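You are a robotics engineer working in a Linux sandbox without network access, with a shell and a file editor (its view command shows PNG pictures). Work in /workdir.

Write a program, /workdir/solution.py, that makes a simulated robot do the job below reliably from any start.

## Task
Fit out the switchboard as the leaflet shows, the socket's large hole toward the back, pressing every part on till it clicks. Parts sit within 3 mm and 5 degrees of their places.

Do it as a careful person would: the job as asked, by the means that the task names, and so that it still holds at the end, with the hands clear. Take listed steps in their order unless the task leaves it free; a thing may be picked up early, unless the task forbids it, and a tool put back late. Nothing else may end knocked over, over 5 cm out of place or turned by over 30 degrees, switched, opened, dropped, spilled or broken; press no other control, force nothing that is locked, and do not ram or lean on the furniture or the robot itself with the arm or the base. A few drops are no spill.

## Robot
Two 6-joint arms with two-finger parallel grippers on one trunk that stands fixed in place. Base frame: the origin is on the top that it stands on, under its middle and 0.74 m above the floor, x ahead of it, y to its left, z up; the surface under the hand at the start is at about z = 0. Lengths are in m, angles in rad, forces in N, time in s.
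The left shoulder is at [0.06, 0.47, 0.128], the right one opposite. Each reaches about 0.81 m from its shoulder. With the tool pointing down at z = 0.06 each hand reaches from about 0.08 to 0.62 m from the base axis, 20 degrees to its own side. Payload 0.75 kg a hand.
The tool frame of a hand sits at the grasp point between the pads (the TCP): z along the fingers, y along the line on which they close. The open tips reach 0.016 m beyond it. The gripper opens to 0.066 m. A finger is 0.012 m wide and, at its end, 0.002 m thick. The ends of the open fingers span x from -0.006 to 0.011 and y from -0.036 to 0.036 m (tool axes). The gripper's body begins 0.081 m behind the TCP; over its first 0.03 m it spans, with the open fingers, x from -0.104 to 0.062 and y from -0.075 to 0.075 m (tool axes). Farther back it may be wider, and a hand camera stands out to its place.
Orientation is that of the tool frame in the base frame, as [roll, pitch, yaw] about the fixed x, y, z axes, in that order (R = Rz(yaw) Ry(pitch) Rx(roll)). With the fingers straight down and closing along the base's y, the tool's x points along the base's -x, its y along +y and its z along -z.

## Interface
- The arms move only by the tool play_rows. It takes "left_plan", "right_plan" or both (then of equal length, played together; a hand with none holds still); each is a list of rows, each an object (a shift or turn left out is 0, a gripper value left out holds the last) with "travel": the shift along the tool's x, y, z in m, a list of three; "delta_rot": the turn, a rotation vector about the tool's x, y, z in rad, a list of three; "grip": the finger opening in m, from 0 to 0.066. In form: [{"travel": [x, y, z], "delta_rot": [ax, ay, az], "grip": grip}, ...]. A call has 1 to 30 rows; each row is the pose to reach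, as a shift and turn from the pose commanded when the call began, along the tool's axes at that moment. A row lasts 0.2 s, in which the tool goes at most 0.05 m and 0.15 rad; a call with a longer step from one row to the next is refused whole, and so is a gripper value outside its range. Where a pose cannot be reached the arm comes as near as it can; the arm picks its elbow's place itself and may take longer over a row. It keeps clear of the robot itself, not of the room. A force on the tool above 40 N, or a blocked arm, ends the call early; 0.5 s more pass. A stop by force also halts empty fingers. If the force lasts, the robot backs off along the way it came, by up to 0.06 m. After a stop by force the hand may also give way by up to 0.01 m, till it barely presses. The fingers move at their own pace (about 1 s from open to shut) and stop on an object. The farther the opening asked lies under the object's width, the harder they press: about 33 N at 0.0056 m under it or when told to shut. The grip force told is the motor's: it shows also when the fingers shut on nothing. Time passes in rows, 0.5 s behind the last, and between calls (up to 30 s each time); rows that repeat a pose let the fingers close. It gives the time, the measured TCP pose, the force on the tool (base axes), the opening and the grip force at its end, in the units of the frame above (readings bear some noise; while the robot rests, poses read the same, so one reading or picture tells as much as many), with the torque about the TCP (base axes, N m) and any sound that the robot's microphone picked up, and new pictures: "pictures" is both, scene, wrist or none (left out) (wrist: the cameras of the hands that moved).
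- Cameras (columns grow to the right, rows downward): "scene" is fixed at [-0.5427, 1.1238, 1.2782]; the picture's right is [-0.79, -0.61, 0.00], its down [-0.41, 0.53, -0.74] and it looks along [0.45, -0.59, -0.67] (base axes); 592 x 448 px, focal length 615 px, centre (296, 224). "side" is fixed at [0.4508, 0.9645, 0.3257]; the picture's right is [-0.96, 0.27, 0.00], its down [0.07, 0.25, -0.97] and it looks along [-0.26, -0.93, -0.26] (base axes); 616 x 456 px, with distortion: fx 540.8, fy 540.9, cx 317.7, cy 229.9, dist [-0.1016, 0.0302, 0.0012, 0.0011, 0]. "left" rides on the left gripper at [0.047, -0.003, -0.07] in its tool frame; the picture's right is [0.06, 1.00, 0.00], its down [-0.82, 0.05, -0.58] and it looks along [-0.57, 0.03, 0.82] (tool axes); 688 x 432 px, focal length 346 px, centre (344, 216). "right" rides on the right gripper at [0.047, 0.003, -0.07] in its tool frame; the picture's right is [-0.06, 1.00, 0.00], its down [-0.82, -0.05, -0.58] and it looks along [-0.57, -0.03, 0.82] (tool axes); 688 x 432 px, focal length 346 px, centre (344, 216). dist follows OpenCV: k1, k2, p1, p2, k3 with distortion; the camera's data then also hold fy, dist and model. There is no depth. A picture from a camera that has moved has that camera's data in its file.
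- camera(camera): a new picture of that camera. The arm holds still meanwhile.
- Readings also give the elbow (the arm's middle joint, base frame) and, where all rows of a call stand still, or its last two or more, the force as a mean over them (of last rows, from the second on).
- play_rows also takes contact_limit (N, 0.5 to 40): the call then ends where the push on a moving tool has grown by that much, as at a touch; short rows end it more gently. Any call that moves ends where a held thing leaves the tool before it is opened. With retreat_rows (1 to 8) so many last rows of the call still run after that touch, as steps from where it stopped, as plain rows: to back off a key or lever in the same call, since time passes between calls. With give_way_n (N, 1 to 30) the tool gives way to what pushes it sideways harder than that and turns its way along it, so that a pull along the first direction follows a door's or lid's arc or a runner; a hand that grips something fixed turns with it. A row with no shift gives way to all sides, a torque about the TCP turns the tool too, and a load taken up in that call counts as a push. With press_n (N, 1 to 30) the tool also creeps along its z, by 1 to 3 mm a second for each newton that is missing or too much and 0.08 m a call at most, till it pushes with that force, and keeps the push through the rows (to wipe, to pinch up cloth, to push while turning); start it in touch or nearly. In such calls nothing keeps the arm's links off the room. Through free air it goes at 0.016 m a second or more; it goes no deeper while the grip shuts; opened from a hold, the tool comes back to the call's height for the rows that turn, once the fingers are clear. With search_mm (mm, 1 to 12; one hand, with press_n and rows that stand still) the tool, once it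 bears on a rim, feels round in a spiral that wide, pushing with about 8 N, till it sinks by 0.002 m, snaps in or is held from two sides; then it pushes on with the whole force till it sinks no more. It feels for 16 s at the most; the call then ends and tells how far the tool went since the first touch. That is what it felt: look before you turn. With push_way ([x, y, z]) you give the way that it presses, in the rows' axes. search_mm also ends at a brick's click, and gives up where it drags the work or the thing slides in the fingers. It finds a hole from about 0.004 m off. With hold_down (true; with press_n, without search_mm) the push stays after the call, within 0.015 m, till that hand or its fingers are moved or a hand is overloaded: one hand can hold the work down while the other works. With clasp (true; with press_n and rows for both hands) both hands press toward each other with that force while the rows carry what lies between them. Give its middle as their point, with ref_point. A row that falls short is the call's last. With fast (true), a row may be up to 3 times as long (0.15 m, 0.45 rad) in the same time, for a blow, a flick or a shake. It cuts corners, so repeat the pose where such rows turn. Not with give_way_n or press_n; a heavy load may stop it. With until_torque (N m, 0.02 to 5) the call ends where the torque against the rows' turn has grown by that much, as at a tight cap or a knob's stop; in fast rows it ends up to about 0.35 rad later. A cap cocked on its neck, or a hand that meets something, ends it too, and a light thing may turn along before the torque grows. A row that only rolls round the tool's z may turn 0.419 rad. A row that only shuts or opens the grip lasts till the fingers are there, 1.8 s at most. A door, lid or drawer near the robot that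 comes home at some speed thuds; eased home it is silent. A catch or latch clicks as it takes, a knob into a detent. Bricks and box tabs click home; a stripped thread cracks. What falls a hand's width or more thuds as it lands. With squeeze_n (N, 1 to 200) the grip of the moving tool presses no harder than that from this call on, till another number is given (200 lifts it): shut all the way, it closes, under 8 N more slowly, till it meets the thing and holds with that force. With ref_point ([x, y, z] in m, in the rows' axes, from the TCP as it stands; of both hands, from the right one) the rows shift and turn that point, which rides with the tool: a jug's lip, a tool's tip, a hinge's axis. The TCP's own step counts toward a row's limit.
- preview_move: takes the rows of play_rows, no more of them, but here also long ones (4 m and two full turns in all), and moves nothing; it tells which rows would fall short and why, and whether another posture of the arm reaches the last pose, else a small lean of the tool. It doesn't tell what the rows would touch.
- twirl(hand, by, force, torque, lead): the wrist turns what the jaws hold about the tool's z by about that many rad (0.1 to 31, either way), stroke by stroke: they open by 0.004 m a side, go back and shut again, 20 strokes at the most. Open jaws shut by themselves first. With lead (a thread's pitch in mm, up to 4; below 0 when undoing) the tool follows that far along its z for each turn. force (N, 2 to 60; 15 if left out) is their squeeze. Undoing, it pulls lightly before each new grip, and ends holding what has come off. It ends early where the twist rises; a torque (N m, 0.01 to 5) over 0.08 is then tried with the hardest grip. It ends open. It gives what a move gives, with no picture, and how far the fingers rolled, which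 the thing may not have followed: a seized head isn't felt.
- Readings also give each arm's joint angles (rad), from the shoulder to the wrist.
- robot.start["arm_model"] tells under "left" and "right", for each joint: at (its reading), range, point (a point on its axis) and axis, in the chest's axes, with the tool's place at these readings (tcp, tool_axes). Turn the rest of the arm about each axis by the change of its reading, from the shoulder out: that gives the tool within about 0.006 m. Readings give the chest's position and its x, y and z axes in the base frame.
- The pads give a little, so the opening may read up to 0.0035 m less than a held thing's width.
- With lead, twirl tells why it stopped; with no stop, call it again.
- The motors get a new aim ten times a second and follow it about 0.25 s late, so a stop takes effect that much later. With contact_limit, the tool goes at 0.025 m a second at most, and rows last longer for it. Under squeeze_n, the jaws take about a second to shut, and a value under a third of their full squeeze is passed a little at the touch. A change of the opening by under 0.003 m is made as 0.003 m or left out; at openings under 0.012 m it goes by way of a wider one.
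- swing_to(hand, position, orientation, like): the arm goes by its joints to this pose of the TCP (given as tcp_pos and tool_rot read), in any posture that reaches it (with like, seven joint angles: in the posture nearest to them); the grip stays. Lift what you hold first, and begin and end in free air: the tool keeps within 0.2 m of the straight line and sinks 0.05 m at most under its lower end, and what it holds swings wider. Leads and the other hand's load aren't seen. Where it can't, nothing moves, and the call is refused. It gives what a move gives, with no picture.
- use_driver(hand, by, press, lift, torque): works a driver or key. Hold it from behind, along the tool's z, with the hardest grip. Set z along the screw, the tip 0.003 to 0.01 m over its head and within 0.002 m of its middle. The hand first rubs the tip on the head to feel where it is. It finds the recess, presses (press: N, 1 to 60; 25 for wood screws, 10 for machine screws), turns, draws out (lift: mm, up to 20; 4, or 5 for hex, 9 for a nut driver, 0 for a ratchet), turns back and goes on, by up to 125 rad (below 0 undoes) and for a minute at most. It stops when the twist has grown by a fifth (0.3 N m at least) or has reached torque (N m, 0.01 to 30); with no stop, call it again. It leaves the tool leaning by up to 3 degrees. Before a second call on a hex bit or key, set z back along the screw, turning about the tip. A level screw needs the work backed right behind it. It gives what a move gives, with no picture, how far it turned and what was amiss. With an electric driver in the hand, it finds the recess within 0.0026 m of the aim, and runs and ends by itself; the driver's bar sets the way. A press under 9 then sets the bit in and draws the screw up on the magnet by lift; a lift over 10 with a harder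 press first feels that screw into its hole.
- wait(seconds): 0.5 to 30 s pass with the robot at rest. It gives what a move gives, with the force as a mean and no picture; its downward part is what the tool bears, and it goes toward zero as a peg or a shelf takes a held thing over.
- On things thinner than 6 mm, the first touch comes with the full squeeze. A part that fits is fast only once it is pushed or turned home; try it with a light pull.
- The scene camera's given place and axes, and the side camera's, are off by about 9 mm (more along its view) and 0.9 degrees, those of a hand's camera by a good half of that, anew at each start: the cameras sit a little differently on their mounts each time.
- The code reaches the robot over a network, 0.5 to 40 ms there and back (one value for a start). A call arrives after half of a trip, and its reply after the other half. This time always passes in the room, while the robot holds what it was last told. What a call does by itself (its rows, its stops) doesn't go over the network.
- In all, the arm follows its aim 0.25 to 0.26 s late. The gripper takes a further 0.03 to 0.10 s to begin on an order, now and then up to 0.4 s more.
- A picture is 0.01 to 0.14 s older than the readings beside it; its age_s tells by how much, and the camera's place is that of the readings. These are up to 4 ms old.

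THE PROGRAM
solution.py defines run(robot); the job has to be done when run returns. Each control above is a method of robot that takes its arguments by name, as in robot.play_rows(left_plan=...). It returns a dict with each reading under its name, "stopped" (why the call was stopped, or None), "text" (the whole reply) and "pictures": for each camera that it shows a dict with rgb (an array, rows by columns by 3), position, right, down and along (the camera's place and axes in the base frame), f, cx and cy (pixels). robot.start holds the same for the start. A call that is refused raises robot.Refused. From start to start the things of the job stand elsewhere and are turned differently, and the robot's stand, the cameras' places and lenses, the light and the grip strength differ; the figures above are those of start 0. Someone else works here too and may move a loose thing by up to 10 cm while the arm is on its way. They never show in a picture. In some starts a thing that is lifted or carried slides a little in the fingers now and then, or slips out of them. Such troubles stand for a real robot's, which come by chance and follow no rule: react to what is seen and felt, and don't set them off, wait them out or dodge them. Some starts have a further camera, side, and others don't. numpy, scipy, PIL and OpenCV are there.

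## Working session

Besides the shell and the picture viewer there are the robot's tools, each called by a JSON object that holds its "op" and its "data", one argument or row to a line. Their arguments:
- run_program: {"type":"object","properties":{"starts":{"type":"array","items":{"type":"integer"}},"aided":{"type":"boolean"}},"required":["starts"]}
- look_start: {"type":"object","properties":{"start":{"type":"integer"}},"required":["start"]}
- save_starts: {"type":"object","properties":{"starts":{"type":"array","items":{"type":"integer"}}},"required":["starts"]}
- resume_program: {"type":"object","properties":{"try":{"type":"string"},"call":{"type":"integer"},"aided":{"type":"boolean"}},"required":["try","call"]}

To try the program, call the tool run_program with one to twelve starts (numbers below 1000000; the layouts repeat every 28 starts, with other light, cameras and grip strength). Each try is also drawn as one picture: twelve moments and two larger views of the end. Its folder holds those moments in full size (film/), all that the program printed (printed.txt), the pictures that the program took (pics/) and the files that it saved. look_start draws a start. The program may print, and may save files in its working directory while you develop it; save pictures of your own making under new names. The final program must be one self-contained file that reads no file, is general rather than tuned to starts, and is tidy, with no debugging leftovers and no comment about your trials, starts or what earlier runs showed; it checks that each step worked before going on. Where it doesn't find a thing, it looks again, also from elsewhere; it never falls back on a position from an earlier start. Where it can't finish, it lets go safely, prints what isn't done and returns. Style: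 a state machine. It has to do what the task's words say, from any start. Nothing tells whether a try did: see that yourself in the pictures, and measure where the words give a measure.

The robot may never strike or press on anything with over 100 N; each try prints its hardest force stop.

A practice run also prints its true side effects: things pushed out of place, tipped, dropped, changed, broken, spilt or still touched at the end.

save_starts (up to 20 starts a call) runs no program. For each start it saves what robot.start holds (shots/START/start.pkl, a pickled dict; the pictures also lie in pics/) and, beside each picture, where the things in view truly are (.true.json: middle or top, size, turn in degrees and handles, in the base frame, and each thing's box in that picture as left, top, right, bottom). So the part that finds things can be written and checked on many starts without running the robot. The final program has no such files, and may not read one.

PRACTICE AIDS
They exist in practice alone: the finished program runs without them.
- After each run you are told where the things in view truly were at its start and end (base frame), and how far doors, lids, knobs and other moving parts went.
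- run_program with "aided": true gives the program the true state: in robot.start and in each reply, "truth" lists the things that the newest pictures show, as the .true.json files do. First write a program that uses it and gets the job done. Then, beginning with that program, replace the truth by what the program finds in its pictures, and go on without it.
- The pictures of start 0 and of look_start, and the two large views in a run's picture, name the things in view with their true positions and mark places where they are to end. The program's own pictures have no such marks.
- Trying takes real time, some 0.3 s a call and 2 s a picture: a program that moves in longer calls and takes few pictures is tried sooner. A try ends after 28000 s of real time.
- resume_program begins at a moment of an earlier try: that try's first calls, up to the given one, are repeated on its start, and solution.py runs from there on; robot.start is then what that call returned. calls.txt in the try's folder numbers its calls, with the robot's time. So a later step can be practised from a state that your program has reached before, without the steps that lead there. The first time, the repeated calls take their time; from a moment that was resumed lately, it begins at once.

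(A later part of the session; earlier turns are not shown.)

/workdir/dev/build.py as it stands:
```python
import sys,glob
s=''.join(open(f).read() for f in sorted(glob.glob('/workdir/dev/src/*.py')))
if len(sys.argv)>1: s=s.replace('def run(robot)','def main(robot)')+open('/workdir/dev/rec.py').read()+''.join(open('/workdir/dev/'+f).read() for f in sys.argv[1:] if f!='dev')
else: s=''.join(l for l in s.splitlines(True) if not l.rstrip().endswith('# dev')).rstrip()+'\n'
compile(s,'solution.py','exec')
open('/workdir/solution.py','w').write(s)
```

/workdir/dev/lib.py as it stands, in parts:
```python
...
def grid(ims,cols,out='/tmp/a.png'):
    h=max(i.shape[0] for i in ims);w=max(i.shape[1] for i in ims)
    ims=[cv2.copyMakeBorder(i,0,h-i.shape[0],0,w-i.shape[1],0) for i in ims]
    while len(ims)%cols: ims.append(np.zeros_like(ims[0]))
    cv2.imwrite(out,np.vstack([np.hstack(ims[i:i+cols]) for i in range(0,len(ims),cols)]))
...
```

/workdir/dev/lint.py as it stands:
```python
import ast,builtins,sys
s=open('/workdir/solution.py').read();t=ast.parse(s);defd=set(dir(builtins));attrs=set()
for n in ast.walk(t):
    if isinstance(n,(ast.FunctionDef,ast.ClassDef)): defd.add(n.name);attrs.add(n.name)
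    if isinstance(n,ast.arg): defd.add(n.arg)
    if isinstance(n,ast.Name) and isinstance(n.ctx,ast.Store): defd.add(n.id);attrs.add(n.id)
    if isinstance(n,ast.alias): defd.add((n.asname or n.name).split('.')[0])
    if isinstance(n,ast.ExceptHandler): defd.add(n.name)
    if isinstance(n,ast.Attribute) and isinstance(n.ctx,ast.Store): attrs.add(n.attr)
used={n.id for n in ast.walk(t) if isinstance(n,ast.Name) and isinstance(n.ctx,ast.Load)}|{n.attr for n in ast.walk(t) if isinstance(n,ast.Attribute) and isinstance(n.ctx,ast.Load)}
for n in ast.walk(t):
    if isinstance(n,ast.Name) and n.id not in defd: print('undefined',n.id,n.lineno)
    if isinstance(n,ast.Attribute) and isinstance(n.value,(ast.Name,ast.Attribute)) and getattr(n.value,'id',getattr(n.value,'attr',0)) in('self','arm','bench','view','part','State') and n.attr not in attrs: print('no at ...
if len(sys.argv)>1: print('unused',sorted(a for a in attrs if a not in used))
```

```bash
cd /workdir/dev; python3 build.py; python3 lint.py u; cp ../solution.py final_046.py; awk 'length>120' ../solution.py | wc -l; grep -n -E "dev|log\(" ../solution.py | head; wc -l ../solution.py
```

```text
unused ['_', '__init__', 'align', 'calibrate', 'choose', 'finish', 'insert', 'inspect', 'pick', 'plan', 'press', 'recover', 'search', 'search_box', 'survey', 'tamp', 'verify']
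0
269:    r, g, b = np.log(rgb + 12).transpose(2, 0, 1)
329:        headroom = math.log(255 + 12) - colour[..., 2:]   # a cast cannot push red or blue beyond full
835:    light = np.log(np.mean([cv2.blur(view.rgb.max(2), (3, 3)) for view in views], axis=0) + 12)
2035 ../solution.py
```

{"op": "run_program", "data": {
  "starts": [2035,2036,2037,2038,2039,2040,2041,2042,2043,2044]
}}

```text
start 2035: the program ran to its end; ended at 1165 s after 694 calls; force stops 0; side effects: none; picture: runs/046_start2035/film.png
truly, at the start (base frame, m): switchboard box middle [0.293, 0.007, 0.019], turned -90.0 degrees; red main switch middle [0.313, 0.417, 0.014], turned 123.0 degrees; black fuse base middle [0.253, -0.239, 0.019], turned -90.0 degrees; orange neon indicator middle [0.253, 0.203, 0.02], turned -90.0 degrees; white switch module middle [0.253, -0.137, 0.02], turned -90.0 degrees; grey fan regulator middle [0.262, -0.346, 0.024], turned 78.0 degrees; three pin socket module middle [0.253, 0.267, 0.019], turned -90.0 degrees; white switch module middle [0.236, 0.393, 0.017], turned 1.0 degrees; white switch module middle [0.348, 0.155, 0.02], turned -90.0 degrees; white switch module middle [0.395, -0.175, 0.014], turned 0.0 degrees; green bell push middle [0.253, -0.188, 0.021], turned -90.0 degrees; china fuse carrier middle [0.253, 0.153, 0.017], turned -90.0 degrees; black regulator knob middle [0.153, -0.312, 0.008], turned -134.0 degrees; gold cover frame middle [0.35, 0.297, 0.011], turned -90.0 degrees; gold cover frame middle [0.39, -0.339, 0.01], turned -81.0 degrees; right module board middle [0.303, -0.253, 0.003], turned -90.0 degrees
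truly, at the end (base frame, m): switchboard box middle [0.293, 0.007, 0.019], turned -90.0 degrees; red main switch middle [0.331, 0.063, 0.038], turned 90.0 degrees; black fuse base middle [0.331, 0.041, 0.036], turned 90.0 degrees; orange neon indicator middle [0.331, 0.018, 0.037], turned 90.0 degrees; white switch module middle [0.331, -0.004, 0.037], turned 90.0 degrees; grey fan regulator middle [0.331, -0.038, 0.041], turned 90.0 degrees; three pin socket module middle [0.255, 0.052, 0.036], turned -90.0 degrees; white switch module middle [0.255, 0.018, 0.037], turned 90.0 degrees; white switch module middle [0.255, -0.004, 0.037], turned -90.0 degrees; white switch module middle [0.255, -0.027, 0.037], turned -90.0 degrees; green bell push middle [0.255, -0.049, 0.038], turned -90.0 degrees; china fuse carrier middle [0.331, 0.041, 0.051], turned -89.0 degrees; black regulator knob middle [0.331, -0.038, 0.056], turned 76.0 degrees; gold cover frame middle [0.255, 0.007, 0.043], turned -90.0 degrees; gold cover frame middle [0.331, 0.007, 0.043], turned 90.0 degrees; left module board middle [0.303, 0.267, 0.003], turned -90.0 degrees
the switchboard is fitted out

start 2036: the program ran to its end; ended at 953 s after 591 calls; force stops 0; side effects: none; picture: runs/046_start2036/film.png
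truly, at the start (base frame, m): switchboard box middle [0.293, -0.043, 0.019], turned -90.0 degrees; red main switch middle [0.253, 0.281, 0.02], turned -90.0 degrees; black fuse base middle [0.253, -0.289, 0.019], turned -90.0 degrees; orange neon indicator middle [0.253, 0.153, 0.02], turned -90.0 degrees; white switch module middle [0.253, -0.187, 0.02], turned -90.0 degrees; grey fan regulator middle [0.253, -0.352, 0.024], turned -90.0 degrees; three pin socket module middle [0.253, 0.217, 0.019], turned -90.0 degrees; white switch module middle [0.253, 0.333, 0.02], turned -90.0 degrees; white switch module middle [0.348, 0.105, 0.02], turned -90.0 degrees; white switch module middle [0.348, -0.191, 0.02], turned -90.0 degrees; green bell push middle [0.253, -0.238, 0.021], turned -90.0 degrees; china fuse carrier middle [0.253, 0.103, 0.017], turned -90.0 degrees; black regulator knob middle [0.166, -0.359, 0.008], turned -123.0 degrees; gold cover frame middle [0.372, 0.333, 0.01], turned 62.0 degrees; gold cover frame middle [0.333, -0.421, 0.011], turned 80.0 degrees; right module board middle [0.303, -0.303, 0.003], turned -90.0 degrees
truly, at the end (base frame, m): switchboard box middle [0.293, -0.043, 0.019], turned -90.0 degrees; red main switch middle [0.331, 0.013, 0.037], turned 90.0 degrees; black fuse base middle [0.331, -0.009, 0.036], turned 90.0 degrees; orange neon indicator middle [0.331, -0.032, 0.037], turned 90.0 degrees; white switch module middle [0.331, -0.054, 0.037], turned 90.0 degrees; grey fan regulator middle [0.331, -0.088, 0.041], turned -90.0 degrees; three pin socket module middle [0.255, 0.002, 0.036], turned -90.0 degrees; white switch module middle [0.255, -0.032, 0.037], turned -90.0 degrees; white switch module middle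 [0.255, -0.054, 0.037], turned 90.0 degrees; white switch module middle [0.255, -0.077, 0.037], turned -90.0 degrees; green bell push middle [0.255, -0.099, 0.038], turned -90.0 degrees; china fuse carrier middle [0.331, -0.009, 0.051], turned 90.0 degrees; black regulator knob middle [0.331, -0.088, 0.056], turned 28.0 degrees; gold cover frame middle [0.255, -0.043, 0.043], turned -90.0 degrees; gold cover frame middle [0.331, -0.043, 0.043], turned -90.0 degrees; right module board middle [0.303, -0.303, 0.003], turned -90.0 degrees
the switchboard is fitted out

start 2037: the program ran to its end; ended at 1514 s after 903 calls; force stops 0; side effects: none; picture: runs/046_start2037/film.png
truly, at the start (base frame, m): switchboard box middle [0.293, 0.007, 0.019], turned -90.0 degrees; red main switch middle [0.23, 0.333, 0.017], turned 128.0 degrees; black fuse base middle [0.253, -0.239, 0.019], turned -90.0 degrees; orange neon indicator middle [0.253, 0.203, 0.02], turned -90.0 degrees; white switch module middle [0.253, -0.137, 0.02], turned -90.0 degrees; grey fan regulator middle [0.181, -0.405, 0.018], turned -97.0 degrees; three pin socket module middle [0.253, 0.267, 0.019], turned -90.0 degrees; white switch module middle [0.203, 0.399, 0.013], turned -160.0 degrees; white switch module middle [0.348, 0.155, 0.02], turned -90.0 degrees; white switch module middle [0.395, -0.188, 0.015], turned -23.0 degrees; green bell push middle [0.253, -0.188, 0.021], turned -90.0 degrees; china fuse carrier middle [0.302, 0.417, 0.011], turned 64.0 degrees; black regulator knob middle [0.298, -0.395, 0.012], turned -109.0 degrees; gold cover frame middle [0.35, 0.297, 0.011], turned -90.0 degrees; gold cover frame middle [0.393, -0.312, 0.01], turned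 -179.0 degrees; right module board middle [0.303, -0.253, 0.003], turned -90.0 degrees
truly, at the end (base frame, m): switchboard box middle [0.293, 0.007, 0.019], turned -90.0 degrees; red main switch middle [0.331, 0.063, 0.037], turned -90.0 degrees; black fuse base middle [0.331, 0.041, 0.036], turned 90.0 degrees; orange neon indicator middle [0.331, 0.018, 0.038], turned 90.0 degrees; white switch module middle [0.331, -0.004, 0.037], turned 90.0 degrees; grey fan regulator middle [0.331, -0.038, 0.041], turned -90.0 degrees; three pin socket module middle [0.255, 0.052, 0.036], turned -90.0 degrees; white switch module middle [0.255, 0.018, 0.038], turned 90.0 degrees; white switch module middle [0.255, -0.004, 0.037], turned -90.0 degrees; white switch module middle [0.255, -0.027, 0.037], turned -90.0 degrees; green bell push middle [0.255, -0.049, 0.038], turned -90.0 degrees; china fuse carrier middle [0.33, 0.041, 0.056], turned -89.0 degrees; black regulator knob middle [0.331, -0.038, 0.056], turned -138.0 degrees; gold cover frame middle [0.255, 0.007, 0.043], turned -90.0 degrees; gold cover frame middle [0.331, 0.007, 0.043], turned 90.0 degrees; left module board middle [0.305, 0.265, 0.003], turned -90.0 degrees
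step 1: the views of the box do not agree
step 2: the base does not lie as it seemed to
step 2: the base is not where it was seen
not done: carrier (in its seat, but not heard to click)

start 2038: the program ran to its end; ended at 1021 s after 617 calls; force stops 0; side effects: none; picture: runs/046_start2038/film.png
truly, at the start (base frame, m): switchboard box middle [0.293, -0.043, 0.019], turned -90.0 degrees; red main switch middle [0.253, 0.281, 0.02], turned -90.0 degrees; black fuse base middle [0.253, -0.289, 0.019], turned -90.0 degrees; orange neon indicator middle [0.253, 0.153, 0.02], turned -90.0 degrees; white switch module middle [0.253, -0.187, 0.02], turned -90.0 degrees; grey fan regulator middle [0.226, -0.381, 0.024], turned -66.0 degrees; three pin socket module middle [0.253, 0.217, 0.019], turned -90.0 degrees; white switch module middle [0.226, 0.359, 0.015], turned 107.0 degrees; white switch module middle [0.348, 0.105, 0.02], turned -90.0 degrees; white switch module middle [0.405, -0.169, 0.012], turned -7.0 degrees; green bell push middle [0.253, -0.238, 0.021], turned -90.0 degrees; china fuse carrier middle [0.253, 0.103, 0.017], turned -90.0 degrees; black regulator knob middle [0.241, -0.446, 0.011], turned -109.0 degrees; gold cover frame middle [0.35, 0.247, 0.011], turned -90.0 degrees; gold cover frame middle [0.372, -0.429, 0.009], turned 179.0 degrees; switchboard leaflet middle [0.572, 0.029, 0.133], turned -85.0 degrees
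truly, at the end (base frame, m): switchboard box middle [0.293, -0.043, 0.019], turned -90.0 degrees; red main switch middle [0.331, 0.013, 0.037], turned 90.0 degrees; black fuse base middle [0.331, -0.009, 0.036], turned 90.0 degrees; orange neon indicator middle [0.331, -0.032, 0.037], turned 90.0 degrees; white switch module middle [0.255, -0.077, 0.038], turned -90.0 degrees; grey fan regulator middle [0.331, -0.088, 0.041], turned -90.0 degrees; three pin socket module middle [0.255, 0.002, 0.036], turned -90.0 degrees; white switch module middle [0.255, -0.032, 0.038], turned 90.0 degrees; white switch module middle [0.255, -0.054, 0.038], turned -90.0 degrees; white switch module middle [0.331, -0.054, 0.037], turned 90.0 degrees; green bell push middle [0.255, -0.099, 0.038], turned -90.0 degrees; china fuse carrier middle [0.331, -0.009, 0.051], turned 90.0 degrees; black regulator knob middle [0.331, -0.088, 0.056], turned 70.0 degrees; gold cover frame middle [0.255, -0.043, 0.043], turned 90.0 degrees; gold cover frame middle [0.331, -0.043, 0.043], turned -90.0 degrees; right module board middle [0.303, -0.303, 0.003], turned -90.0 degrees
step 6: the socket is not where it was seen
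the switchboard is fitted out

start 2039: the program ran to its end; ended at 1230 s after 730 calls; force stops 0; side effects: none; picture: runs/046_start2039/film.png
truly, at the start (base frame, m): switchboard box middle [0.293, 0.007, 0.019], turned -90.0 degrees; red main switch middle [0.2, 0.365, 0.011], turned 180.0 degrees; black fuse base middle [0.319, -0.416, 0.011], turned -92.0 degrees; orange neon indicator middle [0.253, 0.203, 0.02], turned -90.0 degrees; white switch module middle [0.253, -0.137, 0.02], turned -90.0 degrees; grey fan regulator middle [0.179, -0.272, 0.018], turned 111.0 degrees; three pin socket module middle [0.253, 0.267, 0.019], turned -90.0 degrees; white switch module middle [0.251, 0.328, 0.017], turned -129.0 degrees; white switch module middle [0.348, 0.155, 0.02], turned -90.0 degrees; white switch module middle [0.402, -0.148, 0.012], turned 2.0 degrees; green bell push middle [0.253, -0.188, 0.021], turned -90.0 degrees; china fuse carrier middle [0.253, 0.153, 0.017], turned -90.0 degrees; black regulator knob middle [0.162, -0.378, 0.008], turned 127.0 degrees; gold cover frame middle [0.39, 0.358, 0.01], turned 20.0 degrees; gold cover frame middle [0.35, -0.283, 0.011], turned -90.0 degrees; right module board middle [0.303, -0.253, 0.003], turned -90.0 degrees
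truly, at the end (base frame, m): switchboard box middle [0.293, 0.007, 0.019], turned -90.0 degrees; red main switch middle [0.331, 0.063, 0.037], turned -90.0 degrees; black fuse base middle [0.331, 0.041, 0.036], turned 90.0 degrees; orange neon indicator middle [0.331, 0.018, 0.037], turned 90.0 degrees; white switch module middle [0.255, -0.027, 0.038], turned -90.0 degrees; grey fan regulator middle [0.331, -0.038, 0.041], turned 90.0 degrees; three pin socket module middle [0.255, 0.052, 0.036], turned -90.0 degrees; white switch module middle [0.255, 0.018, 0.037], turned 90.0 degrees; white switch module middle [0.255, -0.004, 0.037], turned -90.0 degrees; white switch module middle [0.331, -0.004, 0.037], turned 90.0 degrees; green bell push middle [0.255, -0.049, 0.038], turned -90.0 degrees; china fuse carrier middle [0.331, 0.041, 0.051], turned -90.0 degrees; black regulator knob middle [0.331, -0.038, 0.056], turned -80.0 degrees; gold cover frame middle [0.255, 0.007, 0.043], turned -90.0 degrees; gold cover frame middle [0.331, 0.007, 0.043], turned 90.0 degrees; left module board middle [0.303, 0.267, 0.003], turned -90.0 degrees
step 4: the switch does not lie as it seemed to
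step 4: the switch is not where it was seen
the switchboard is fitted out

start 2040: the program ran to its end; ended at 951 s after 583 calls; force stops 0; side effects: none; picture: runs/046_start2040/film.png
truly, at the start (base frame, m): switchboard box middle [0.293, 0.007, 0.019], turned -90.0 degrees; red main switch middle [0.253, 0.331, 0.02], turned -90.0 degrees; black fuse base middle [0.253, -0.239, 0.019], turned -90.0 degrees; orange neon indicator middle [0.253, 0.203, 0.02], turned -90.0 degrees; white switch module middle [0.253, -0.137, 0.02], turned -90.0 degrees; grey fan regulator middle [0.201, -0.293, 0.021], turned -106.0 degrees; three pin socket module middle [0.253, 0.267, 0.019], turned -90.0 degrees; white switch module middle [0.253, 0.383, 0.02], turned -90.0 degrees; white switch module middle [0.348, 0.155, 0.02], turned -90.0 degrees; white switch module middle [0.386, -0.149, 0.017], turned 108.0 degrees; green bell push middle [0.253, -0.188, 0.021], turned -90.0 degrees; china fuse carrier middle [0.253, 0.153, 0.017], turned -90.0 degrees; black regulator knob middle [0.164, -0.39, 0.008], turned 171.0 degrees; gold cover frame middle [0.382, 0.4, 0.008], turned 156.0 degrees; gold cover frame middle [0.37, -0.347, 0.011], turned 0.0 degrees; right module board middle [0.303, -0.253, 0.003], turned -90.0 degrees
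truly, at the end (base frame, m): switchboard box middle [0.293, 0.007, 0.019], turned -90.0 degrees; red main switch middle [0.331, 0.063, 0.037], turned 90.0 degrees; black fuse base middle [0.331, 0.041, 0.036], turned 90.0 degrees; orange neon indicator middle [0.331, 0.018, 0.037], turned 90.0 degrees; white switch module middle [0.331, -0.004, 0.037], turned 90.0 degrees; grey fan regulator middle [0.331, -0.038, 0.041], turned 90.0 degrees; three pin socket module middle [0.255, 0.052, 0.036], turned -90.0 degrees; white switch module middle [0.255, 0.018, 0.037], turned -90.0 degrees; white switch module middle [0.255, -0.004, 0.037], turned 90.0 degrees; white switch module middle [0.255, -0.027, 0.037], turned -90.0 degrees; green bell push middle [0.255, -0.049, 0.038], turned -90.0 degrees; china fuse carrier middle [0.332, 0.041, 0.051], turned -90.0 degrees; black regulator knob middle [0.331, -0.038, 0.056], turned -36.0 degrees; gold cover frame middle [0.255, 0.007, 0.043], turned 90.0 degrees; gold cover frame middle [0.331, 0.007, 0.043], turned -90.0 degrees; left module board middle [0.303, 0.267, 0.003], turned -90.0 degrees
the switchboard is fitted out

start 2041: the program ran to its end; ended at 1150 s after 693 calls; force stops 0; side effects: none; picture: runs/046_start2041/film.png
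truly, at the start (base frame, m): switchboard box middle [0.293, 0.007, 0.019], turned -90.0 degrees; red main switch middle [0.253, 0.331, 0.02], turned -90.0 degrees; black fuse base middle [0.253, -0.239, 0.019], turned -90.0 degrees; orange neon indicator middle [0.253, 0.203, 0.02], turned -90.0 degrees; white switch module middle [0.367, -0.277, 0.017], turned -111.0 degrees; grey fan regulator middle [0.108, -0.263, 0.018], turned -46.0 degrees; three pin socket module middle [0.253, 0.267, 0.019], turned -90.0 degrees; white switch module middle [0.231, 0.413, 0.015], turned 57.0 degrees; white switch module middle [0.348, 0.155, 0.02], turned -90.0 degrees; white switch module middle [0.395, -0.152, 0.015], turned 8.0 degrees; green bell push middle [0.253, -0.188, 0.021], turned -90.0 degrees; china fuse carrier middle [0.253, 0.153, 0.017], turned -90.0 degrees; black regulator knob middle [0.18, -0.337, 0.008], turned -121.0 degrees; gold cover frame middle [0.378, 0.387, 0.01], turned -132.0 degrees; gold cover frame middle [0.331, -0.394, 0.01], turned -81.0 degrees; left module board middle [0.303, 0.267, 0.003], turned -90.0 degrees
truly, at the end (base frame, m): switchboard box middle [0.293, 0.007, 0.019], turned -90.0 degrees; red main switch middle [0.331, 0.063, 0.037], turned -90.0 degrees; black fuse base middle [0.331, 0.041, 0.036], turned 90.0 degrees; orange neon indicator middle [0.331, 0.018, 0.037], turned 90.0 degrees; white switch module middle [0.255, -0.027, 0.037], turned 90.0 degrees; grey fan regulator middle [0.331, -0.038, 0.041], turned 90.0 degrees; three pin socket module middle [0.255, 0.052, 0.036], turned -90.0 degrees; white switch module middle [0.255, 0.018, 0.037], turned 90.0 degrees; white switch module middle [0.255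, -0.004, 0.037], turned -90.0 degrees; white switch module middle [0.331, -0.004, 0.038], turned -90.0 degrees; green bell push middle [0.255, -0.049, 0.038], turned -90.0 degrees; china fuse carrier middle [0.331, 0.041, 0.051], turned 90.0 degrees; black regulator knob middle [0.331, -0.038, 0.056], turned 22.0 degrees; gold cover frame middle [0.255, 0.007, 0.043], turned 90.0 degrees; gold cover frame middle [0.331, 0.007, 0.043], turned 90.0 degrees; left module board middle [0.303, 0.267, 0.003], turned -90.0 degrees
step 5: the right arm was stopped
the switchboard is fitted out

start 2042: the program ran to its end; ended at 1289 s after 777 calls; force stops 0; side effects: none; picture: runs/046_start2042/film.png
truly, at the start (base frame, m): switchboard box middle [0.293, 0.007, 0.019], turned -90.0 degrees; red main switch middle [0.245, 0.332, 0.017], turned 57.0 degrees; black fuse base middle [0.253, -0.239, 0.019], turned -90.0 degrees; orange neon indicator middle [0.253, 0.203, 0.02], turned -90.0 degrees; white switch module middle [0.253, -0.137, 0.02], turned -90.0 degrees; grey fan regulator middle [0.135, -0.267, 0.018], turned -145.0 degrees; three pin socket module middle [0.253, 0.267, 0.019], turned -90.0 degrees; white switch module middle [0.206, 0.414, 0.011], turned -30.0 degrees; white switch module middle [0.348, 0.155, 0.02], turned -90.0 degrees; white switch module middle [0.384, -0.146, 0.017], turned 149.0 degrees; green bell push middle [0.253, -0.188, 0.021], turned -90.0 degrees; china fuse carrier middle [0.293, 0.416, 0.011], turned 90.0 degrees; black regulator knob middle [0.292, -0.421, 0.008], turned -32.0 degrees; gold cover frame middle [0.35, 0.297, 0.011], turned -90.0 degrees; gold cover frame middle [0.4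, -0.365, 0.01], turned -54.0 degrees; right module board middle [0.303, -0.253, 0.003], turned -90.0 degrees
truly, at the end (base frame, m): switchboard box middle [0.293, 0.007, 0.019], turned -90.0 degrees; red main switch middle [0.331, 0.063, 0.037], turned 90.0 degrees; black fuse base middle [0.331, 0.041, 0.036], turned 90.0 degrees; orange neon indicator middle [0.331, 0.018, 0.037], turned 90.0 degrees; white switch module middle [0.331, -0.004, 0.037], turned 90.0 degrees; grey fan regulator middle [0.331, -0.038, 0.041], turned 90.0 degrees; three pin socket module middle [0.255, 0.052, 0.036], turned -90.0 degrees; white switch module middle [0.255, 0.018, 0.037], turned 90.0 degrees; white switch module middle [0.255, -0.004, 0.037], turned -90.0 degrees; white switch module middle [0.255, -0.027, 0.037], turned 90.0 degrees; green bell push middle [0.255, -0.049, 0.038], turned -90.0 degrees; china fuse carrier middle [0.331, 0.041, 0.051], turned 90.0 degrees; black regulator knob middle [0.331, -0.038, 0.056], turned -170.0 degrees; gold cover frame middle [0.255, 0.007, 0.043], turned -90.0 degrees; gold cover frame middle [0.331, 0.007, 0.043], turned 90.0 degrees; left module board middle [0.301, 0.271, 0.003], turned -90.0 degrees
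the switchboard is fitted out

start 2043: the program ran to its end; ended at 1018 s after 636 calls; force stops 0; side effects: none; picture: runs/046_start2043/film.png
truly, at the start (base frame, m): switchboard box middle [0.293, 0.007, 0.019], turned -90.0 degrees; red main switch middle [0.253, 0.331, 0.02], turned -90.0 degrees; black fuse base middle [0.38, -0.247, 0.019], turned -10.0 degrees; orange neon indicator middle [0.253, 0.203, 0.02], turned -90.0 degrees; white switch module middle [0.253, -0.137, 0.02], turned -90.0 degrees; grey fan regulator middle [0.153, -0.308, 0.018], turned -37.0 degrees; three pin socket module middle [0.253, 0.267, 0.019], turned -90.0 degrees; white switch module middle [0.241, 0.417, 0.014], turned 90.0 degrees; white switch module middle [0.348, 0.155, 0.02], turned -90.0 degrees; white switch module middle [0.348, -0.141, 0.02], turned -90.0 degrees; green bell push middle [0.253, -0.188, 0.021], turned -90.0 degrees; china fuse carrier middle [0.253, 0.153, 0.017], turned -90.0 degrees; black regulator knob middle [0.168, -0.392, 0.008], turned 109.0 degrees; gold cover frame middle [0.35, 0.297, 0.011], turned -90.0 degrees; gold cover frame middle [0.371, -0.345, 0.011], turned 1.0 degrees; right module board middle [0.303, -0.253, 0.003], turned -90.0 degrees
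truly, at the end (base frame, m): switchboard box middle [0.293, 0.007, 0.019], turned -90.0 degrees; red main switch middle [0.331, 0.063, 0.037], turned -90.0 degrees; black fuse base middle [0.331, 0.041, 0.036], turned -90.0 degrees; orange neon indicator middle [0.331, 0.018, 0.037], turned 90.0 degrees; white switch module middle [0.255, -0.027, 0.037], turned 90.0 degrees; grey fan regulator middle [0.331, -0.038, 0.041], turned 90.0 degrees; three pin socket module middle [0.255, 0.052, 0.036], turned -90.0 degrees; white switch module middle [0.255, 0.018, 0.037], turned 90.0 degrees; white switch module middle [0.255, -0.004, 0.037], turned -90.0 degrees; white switch module middle [0.331, -0.004, 0.037], turned 90.0 degrees; green bell push middle [0.255, -0.049, 0.038], turned -90.0 degrees; china fuse carrier middle [0.331, 0.041, 0.051], turned -90.0 degrees; black regulator knob middle [0.331, -0.038, 0.056], turned -93.0 degrees; gold cover frame middle [0.255, 0.007, 0.043], turned -90.0 degrees; gold cover frame middle [0.331, 0.007, 0.043], turned -90.0 degrees; left module board middle [0.303, 0.267, 0.003], turned -90.0 degrees
the switchboard is fitted out

start 2044: the program ran to its end; ended at 1308 s after 801 calls; force stops 0; side effects: none; picture: runs/046_start2044/film.png
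truly, at the start (base frame, m): switchboard box middle [0.293, 0.007, 0.019], turned -90.0 degrees; red main switch middle [0.253, 0.331, 0.02], turned -90.0 degrees; black fuse base middle [0.253, -0.239, 0.019], turned -90.0 degrees; orange neon indicator middle [0.253, 0.203, 0.02], turned -90.0 degrees; white switch module middle [0.253, -0.137, 0.02], turned -90.0 degrees; grey fan regulator middle [0.253, -0.302, 0.024], turned -90.0 degrees; three pin socket module middle [0.253, 0.267, 0.019], turned -90.0 degrees; white switch module middle [0.237, 0.373, 0.017], turned -96.0 degrees; white switch module middle [0.348, 0.155, 0.02], turned -90.0 degrees; white switch module middle [0.401, -0.154, 0.013], turned -9.0 degrees; green bell push middle [0.253, -0.188, 0.021], turned -90.0 degrees; china fuse carrier middle [0.351, 0.249, 0.014], turned 9.0 degrees; black regulator knob middle [0.167, -0.383, 0.008], turned 27.0 degrees; gold cover frame middle [0.373, 0.411, 0.009], turned -114.0 degrees; gold cover frame middle [0.38, -0.354, 0.009], turned -94.0 degrees; left module board middle [0.303, 0.267, 0.003], turned -90.0 degrees
truly, at the end (base frame, m): switchboard box middle [0.293, 0.007, 0.019], turned -90.0 degrees; red main switch middle [0.331, 0.063, 0.037], turned 90.0 degrees; black fuse base middle [0.331, 0.041, 0.036], turned 90.0 degrees; orange neon indicator middle [0.331, 0.018, 0.037], turned 90.0 degrees; white switch module middle [0.331, -0.004, 0.037], turned 90.0 degrees; grey fan regulator middle [0.331, -0.038, 0.041], turned -90.0 degrees; three pin socket module middle [0.255, 0.052, 0.036], turned -90.0 degrees; white switch module middle [0.255, 0.018, 0.037], turned 90.0 degrees; white switch module middle [0.255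, -0.004, 0.037], turned -90.0 degrees; white switch module middle [0.255, -0.027, 0.037], turned 90.0 degrees; green bell push middle [0.255, -0.049, 0.038], turned -90.0 degrees; china fuse carrier middle [0.332, 0.041, 0.051], turned 90.0 degrees; black regulator knob middle [0.331, -0.038, 0.056], turned -91.0 degrees; gold cover frame middle [0.255, 0.007, 0.043], turned 90.0 degrees; gold cover frame middle [0.331, 0.007, 0.043], turned -90.0 degrees; right module board middle [0.303, -0.253, 0.003], turned -90.0 degrees
step 5: the regulator does not enter
the switchboard is fitted out
```

```bash
cd /workdir/runs/046_start2037; ls; ls pics | wc -l; ls pics | tail -50 | tr '\n' ' '; sed -n 780,870p calls.txt | cut -c1-200
```

```text
calls.txt
film
film.png
pics
printed.txt
solution.py
374
781_left.json 781_left.png 784_left.json 784_left.png 790_left.json 790_left.png 793_left.json 793_left.png 804_left.json 804_left.png 807_left.json 807_left.png 813_left.json 813_left.png 816_left.json 816_left.png 818_left.json 818_left.png 834_left.json 834_left.png 852_left.json 852_left.png 868_left.json 868_left.png 883_left.json 883_left.png 887_right.json 887_right.png 890_right.json 890_right.png 896_right.json 896_right.png 900_right.json 900_right.png 902_right.json 902_right.png 922_right.json 922_right.png 927_left.json 927_left.png 930_left.json 930_left.png 936_left.json 936_left.png 939_left.json 939_left.png 941_left.json 941_left.png 958_left.json 958_left.png 780 1347.4 s play_rows
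781 1348.5 s play_rows
782 1349.8 s play_rows
783 1351.4 s play_rows
784 1352.3 s play_rows
785 1353.2 s play_rows
786 1354.1 s play_rows
787 1355.0 s play_rows
788 1355.9 s play_rows
789 1356.8 s play_rows
790 1357.8 s play_rows
791 1358.7 s play_rows
792 1359.6 s play_rows
793 1361.1 s play_rows
794 1362.6 s play_rows
795 1362.6 s camera
796 1364.2 s play_rows
797 1365.5 s play_rows
798 1367.5 s play_rows
799 1368.4 s play_rows
800 1369.3 s play_rows
801 1370.2 s play_rows
802 1371.1 s play_rows
803 1372.0 s play_rows
804 1373.0 s play_rows
805 1373.9 s play_rows
806 1374.8 s play_rows
807 1375.7 s play_rows
808 1377.2 s play_rows
809 1378.7 s play_rows
810 1378.7 s camera
811 1380.3 s play_rows
812 1381.6 s play_rows
813 1383.1 s play_rows
814 1384.1 s play_rows
815 1385.0 s play_rows
816 1385.9 s play_rows
817 1386.8 s play_rows
818 1387.7 s play_rows
819 1388.6 s play_rows
820 1389.5 s play_rows
821 1390.5 s play_rows
822 1391.4 s play_rows
823 1392.9 s play_rows
824 1394.4 s play_rows
825 1394.4 s camera
826 1401.5 s play_rows
827 1402.2 s swing_to
828 1405.3 s play_rows
829 1405.3 s camera
830 1406.9 s swing_to
831 1409.4 s play_rows
832 1409.4 s camera
833 1410.7 s play_rows
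834 1411.8 s play_rows
835 1413.1 s play_rows
836 1414.8 s play_rows
837 1416.7 s play_rows
838 1416.7 s camera
839 1424.3 s play_rows
840 1426.2 s play_rows
841 1427.0 s swing_to
842 1427.0 s camera
843 1429.5 s play_rows
844 1429.5 s camera
845 1432.0 s play_rows
846 1433.2 s play_rows
847 1434.3 s play_rows
848 1435.4 s play_rows
849 1436.7 s play_rows
850 1438.2 s play_rows
851 1439.2 s play_rows
852 1440.1 s play_rows
853 1441.0 s play_rows
854 1441.9 s play_rows
855 1442.8 s play_rows
856 1443.7 s play_rows
857 1444.6 s play_rows
858 1445.5 s play_rows
859 1447.1 s play_rows
860 1448.4 s play_rows
861 1449.7 s play_rows
862 1450.6 s play_rows
863 1450.6 s camera
864 1457.9 s play_rows
865 1459.2 s play_rows
866 1459.9 s swing_to
867 1462.8 s play_rows
868 1462.8 s camera
869 1464.5 s swing_to
870 1468.0 s play_rows
```

View /workdir/runs/046_start2037/film.png

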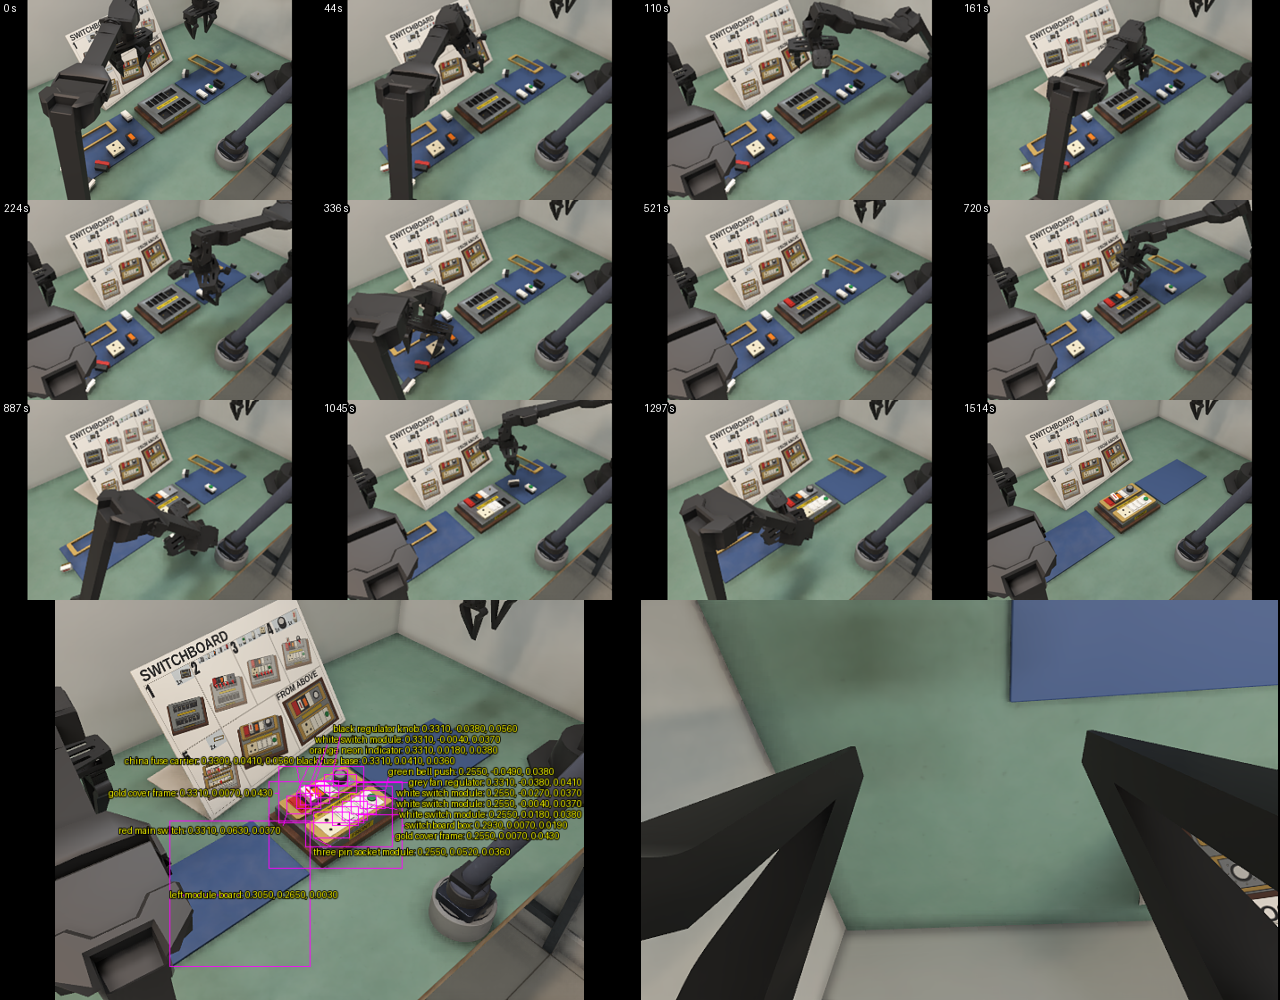

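```bash
cd /workdir/runs/046_start2037; sed -n 735,782p calls.txt | tr '\n' ';'; cd /workdir/dev; python3 - <<'EOF'
from lib import *
ims=[]
for n in (807,813,816,818,834,852,868,883):
    im=cv2.imread('/workdir/runs/046_start2037/pics/%d_left.png'%n)[20:280,190:500];im=cv2.resize(im,None,fx=1.5,fy=1.5,interpolation=cv2.INTER_CUBIC);cv2.putText(im,str(n),(5,20),0,.7,(0,255,255));ims.append(im)
grid(ims,3)
EOF
cat /workdir/runs/046_start2037/pics/834_left.json; grep -h -B1 -A16 "== PRESS 11" ../runs/029_start6[6-9]/notes.txt | grep -v -E "box|hold" | cut -c1-130 | head -70
```

```text
735 1287.5 s play_rows;736 1289.0 s play_rows;737 1289.0 s camera;738 1291.1 s play_rows;739 1292.4 s play_rows;740 1293.3 s play_rows;741 1294.4 s play_rows;742 1295.7 s play_rows;743 1297.0 s play_rows;744 1297.8 s swing_to;745 1304.3 s play_rows;746 1306.8 s play_rows;747 1306.8 s camera;748 1308.0 s swing_to;749 1311.0 s play_rows;750 1311.0 s camera;751 1312.1 s play_rows;752 1313.2 s play_rows;753 1314.5 s play_rows;754 1315.6 s play_rows;755 1317.3 s play_rows;756 1317.3 s camera;757 1323.4 s play_rows;758 1324.1 s swing_to;759 1324.1 s camera;760 1326.3 s play_rows;761 1326.3 s camera;762 1328.2 s play_rows;763 1329.3 s play_rows;764 1330.5 s play_rows;765 1331.6 s play_rows;766 1332.5 s play_rows;767 1334.0 s play_rows;768 1334.9 s play_rows;769 1335.8 s play_rows;770 1336.8 s play_rows;771 1337.7 s play_rows;772 1338.6 s play_rows;773 1339.5 s play_rows;774 1340.4 s play_rows;775 1341.3 s play_rows;776 1342.2 s play_rows;777 1342.2 s camera;778 1345.0 s play_rows;779 1346.3 s play_rows;780 1347.4 s play_rows;781 1348.5 s play_rows;782 1349.8 s play_rows;{"position": [0.3398, 0.0028, 0.1415], "right": [-0.9992, -0.0382, 0.0109], "down": [-0.0244, 0.8078, 0.589], "along": [-0.0313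, 0.5882, -0.808], "f": 345.9, "cx": 344.0, "cy": 216.0, "age_s": 0.026}[764]    peck [-0.5 -0.3] [-1.  -0.7  6.7] from [ 0.5 -0.1 13.1 -0.1 -0.  -0.1] [ 0.1 -1.2 14.1]
[764] == PRESS 11 carrier left t=1438 wall=1838
[765]    push 0 [-0.8  0.9  6.7  0.  -0.1 -0.4] [ 1.7 -1.1 14.2]
[766]    push 4 [-0.7  0.8  6.6 -0.1 -0.3 -0.4] [ 0.3 -2.3 16. ]
[767]    push 8 [-0.8  0.9  6.6 -0.2 -0.3 -0.4] [-3.1  6.1 16.2]
[769]    unclicked [-0.9  1.3  6.7 -0.1 -0.3 -0.4]
[770] == INSERT 11 carrier left t=1445 wall=1850
[774]    near [-0.4 -0. ]
[775]    peck [-0.5 -0.3] [-0.4 -0.4  5.6] from [-0.3  0.9 10.7  0.2 -0.2  0.1] [-1.3  1.6  4.7]
[775] == PRESS 11 carrier left t=1450 wall=1859
[776]    push 0 [ 0.   0.2  4.1 -0.2 -0.  -0.1] [ 2.4 -3.   8.1]
[777]    push 4 [-0.1 -0.2  2.9 -0.2 -0.1  0. ] [-0.3  0.3  9.8]
[778]    push 8 [ 0.1 -0.1  1.9 -0.3 -0.1  0. ] [-0.2  0.1 12.5]
[779]    heard snap
[779]    push 12 [ 0.1  0.  -1.4 -0.1  0.1  0. ] [-2.   4.  12.2]
[783] == VERIFY 11 carrier left t=1459 wall=1870
[785]    seated [ 0.1 -0.4  0.5  1.1  0.   0.1] 0.98 | true carrier [-5.6 -3.4  0.6] t3 y90
[785] == CHOOSE 11 carrier left t=0 wall=1872
[785] == INSPECT 12 frame left t=0 wall=1872
[789]    examine frame t4 335912 0.89;
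[789]    close frame [ 343.6 -385.7    9.9] tilt 4 share 0.43 met 0.89 | true frame [-5.6 -3.3  0.1] t4 y-92
[789] == PLAN 12 frame right t=0 wall=1879
[789]    plan cost 3.4 (here 0.7, direct 3.4)
[790] == PICK 12 frame right t=1472 wall=1880
[792]    second look [-0.2  0.4 -0.2  0.3 -0.9 -0.1] 0.81
--
[618]    peck [-0.  -0.7] [-0.2  1.1  6.1] from [ 0.3  0.2  9.1  0.1 -0.  -0.1] [ 0.2 -0.5 12.4]
[618] == PRESS 11 carrier left t=1027 wall=1422
[619]    push 0 [ 1.   0.2  6.1 -0.1 -0.2  0.4] [-0.9 -0.3 12.7]
[620]    push 4 [ 1.   0.2  6.  -0.2 -0.1  0. ] [-0.7  0.5 13.9]
[621]    push 8 [ 0.9  0.1  3.  -0.2 -0.1 -0.1] [-0.8  1.1 12.3]
[622]    push 8 [ 0.9  0.1  2.7 -0.2 -0.1 -0.1] [-1.1  1.3 14.9]
[623]    heard snap
[623]    push 12 [ 0.7  0.3 -0.5 -0.  -0.1 -0.2] [ 0.9 -1.3 16.4]
[627] == VERIFY 11 carrier left t=1036 wall=1434
[629]    seated [ 0.5 -0.1  0.5 -0.2  0.1 -0.3] 0.99 | true carrier [-0.5 -1.8 -0.4] t0 y89
[629] == CHOOSE 11 carrier left t=0 wall=1436
[629] == INSPECT 12 frame left t=0 wall=1436
[633]    examine frame t1 423422 0.65; frame t6 526274 0.75;
[633]    close frame [ 382.7 -343.7    8.7] tilt 6 share 0.71 met 0.75 | true frame [-5.7 -2.3  0.3] t6 y88
[633] == PLAN 12 frame right t=0 wall=1444
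[633]    plan cost 3.5 (here 0.8, direct 3.5)
[634] == PICK 12 frame right t=1049 wall=1445
--
[590]    peck [ 0.5 -0.3] [-0.1  0.3  4.1] from [-0.8 -0.4 10.4  0.1 -0.  -0.2] [1.8 2.5 8.3]
[590] == PRESS 11 carrier right t=1017 wall=1360
[591]    push 0 [ 0.3  0.1  3.9  0.3 -0.2  0.1] [-1.3 -3.   7.8]
[592]    push 4 [ 0.4  0.3  2.   0.2 -0.2  0.1] [-3.6 -4.4 10.3]
[593]    push 4 [ 0.4  0.3  2.   0.2 -0.2  0.1] [-2.4 -4.8 11.2]
[594]    push 8 [ 0.5  0.1  0.6  0.2 -0.1  0. ] [-0.8 -2.4 13.7]
[595]    push 12 [ 0.5  0.1  0.6  0.2 -0.1  0. ] [ 1.3  1.  18. ]
[596]    push 16 [ 0.5  0.   0.6  0.2 -0.1  0. ] [ 1.2  1.1 20.9]
[597]    push 20 [ 0.6  0.   0.6  0.2 -0.1  0. ] [-0.2  0.  23.5]
[598]    push 24 [ 0.6 -0.1  0.6  0.2 -0.1  0. ] [ 1.5  2.  29.6]
[599]    push 28 [ 0.6 -0.1  0.7  0.2 -0.1  0. ] [-2.  -2.9 28.5]
[601]    unclicked [ 0.2  0.   1.8  3.3 -0.1  0. ]
[604] == TAMP 11 carrier right t=1030 wall=1387
[608]    push 0 [ 0.3  1.3  2.2  0.3 -0.2  0. ] [-1.3 -0.5  4. ]
[609]    heard snap
[609]    push 4 [ 0.7  1.8  1.5  0.3 -0.3  0. ] [0.4 1.9 7.2]
--
[563]    peck [-0.5 -0.3] [ 0.3 -0.3  5.8] from [-0.   0.9  9.4  0.1 -0.1  0.1] [ 2.3 -3.2  7.6]
[563] == PRESS 11 carrier left t=914 wall=1291
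[564]    push 0 [-0.3 -0.2  5.  -0.2 -0.1 -0.2] [ 1.7 -1.9  7.4]
[565]    push 4 [ 0.  -0.2  4.  -0.3 -0.2 -0.3] [ 1.1 -1.4 11.7]
[566]    heard snap
[566]    push 8 [ 0.1 -0.2  0.1 -0.1 -0.  -0.3] [-0.9  1.4 12. ]
[570] == VERIFY 11 carrier left t=921 wall=1301
[572]    seated [ 0.1 -0.1 -0.2 -0.4 -0.  -0.1] 0.98 | true carrier [ 0.3  0.7 -0.9] t0 y90
[572] == CHOOSE 11 carrier left t=0 wall=1302
```

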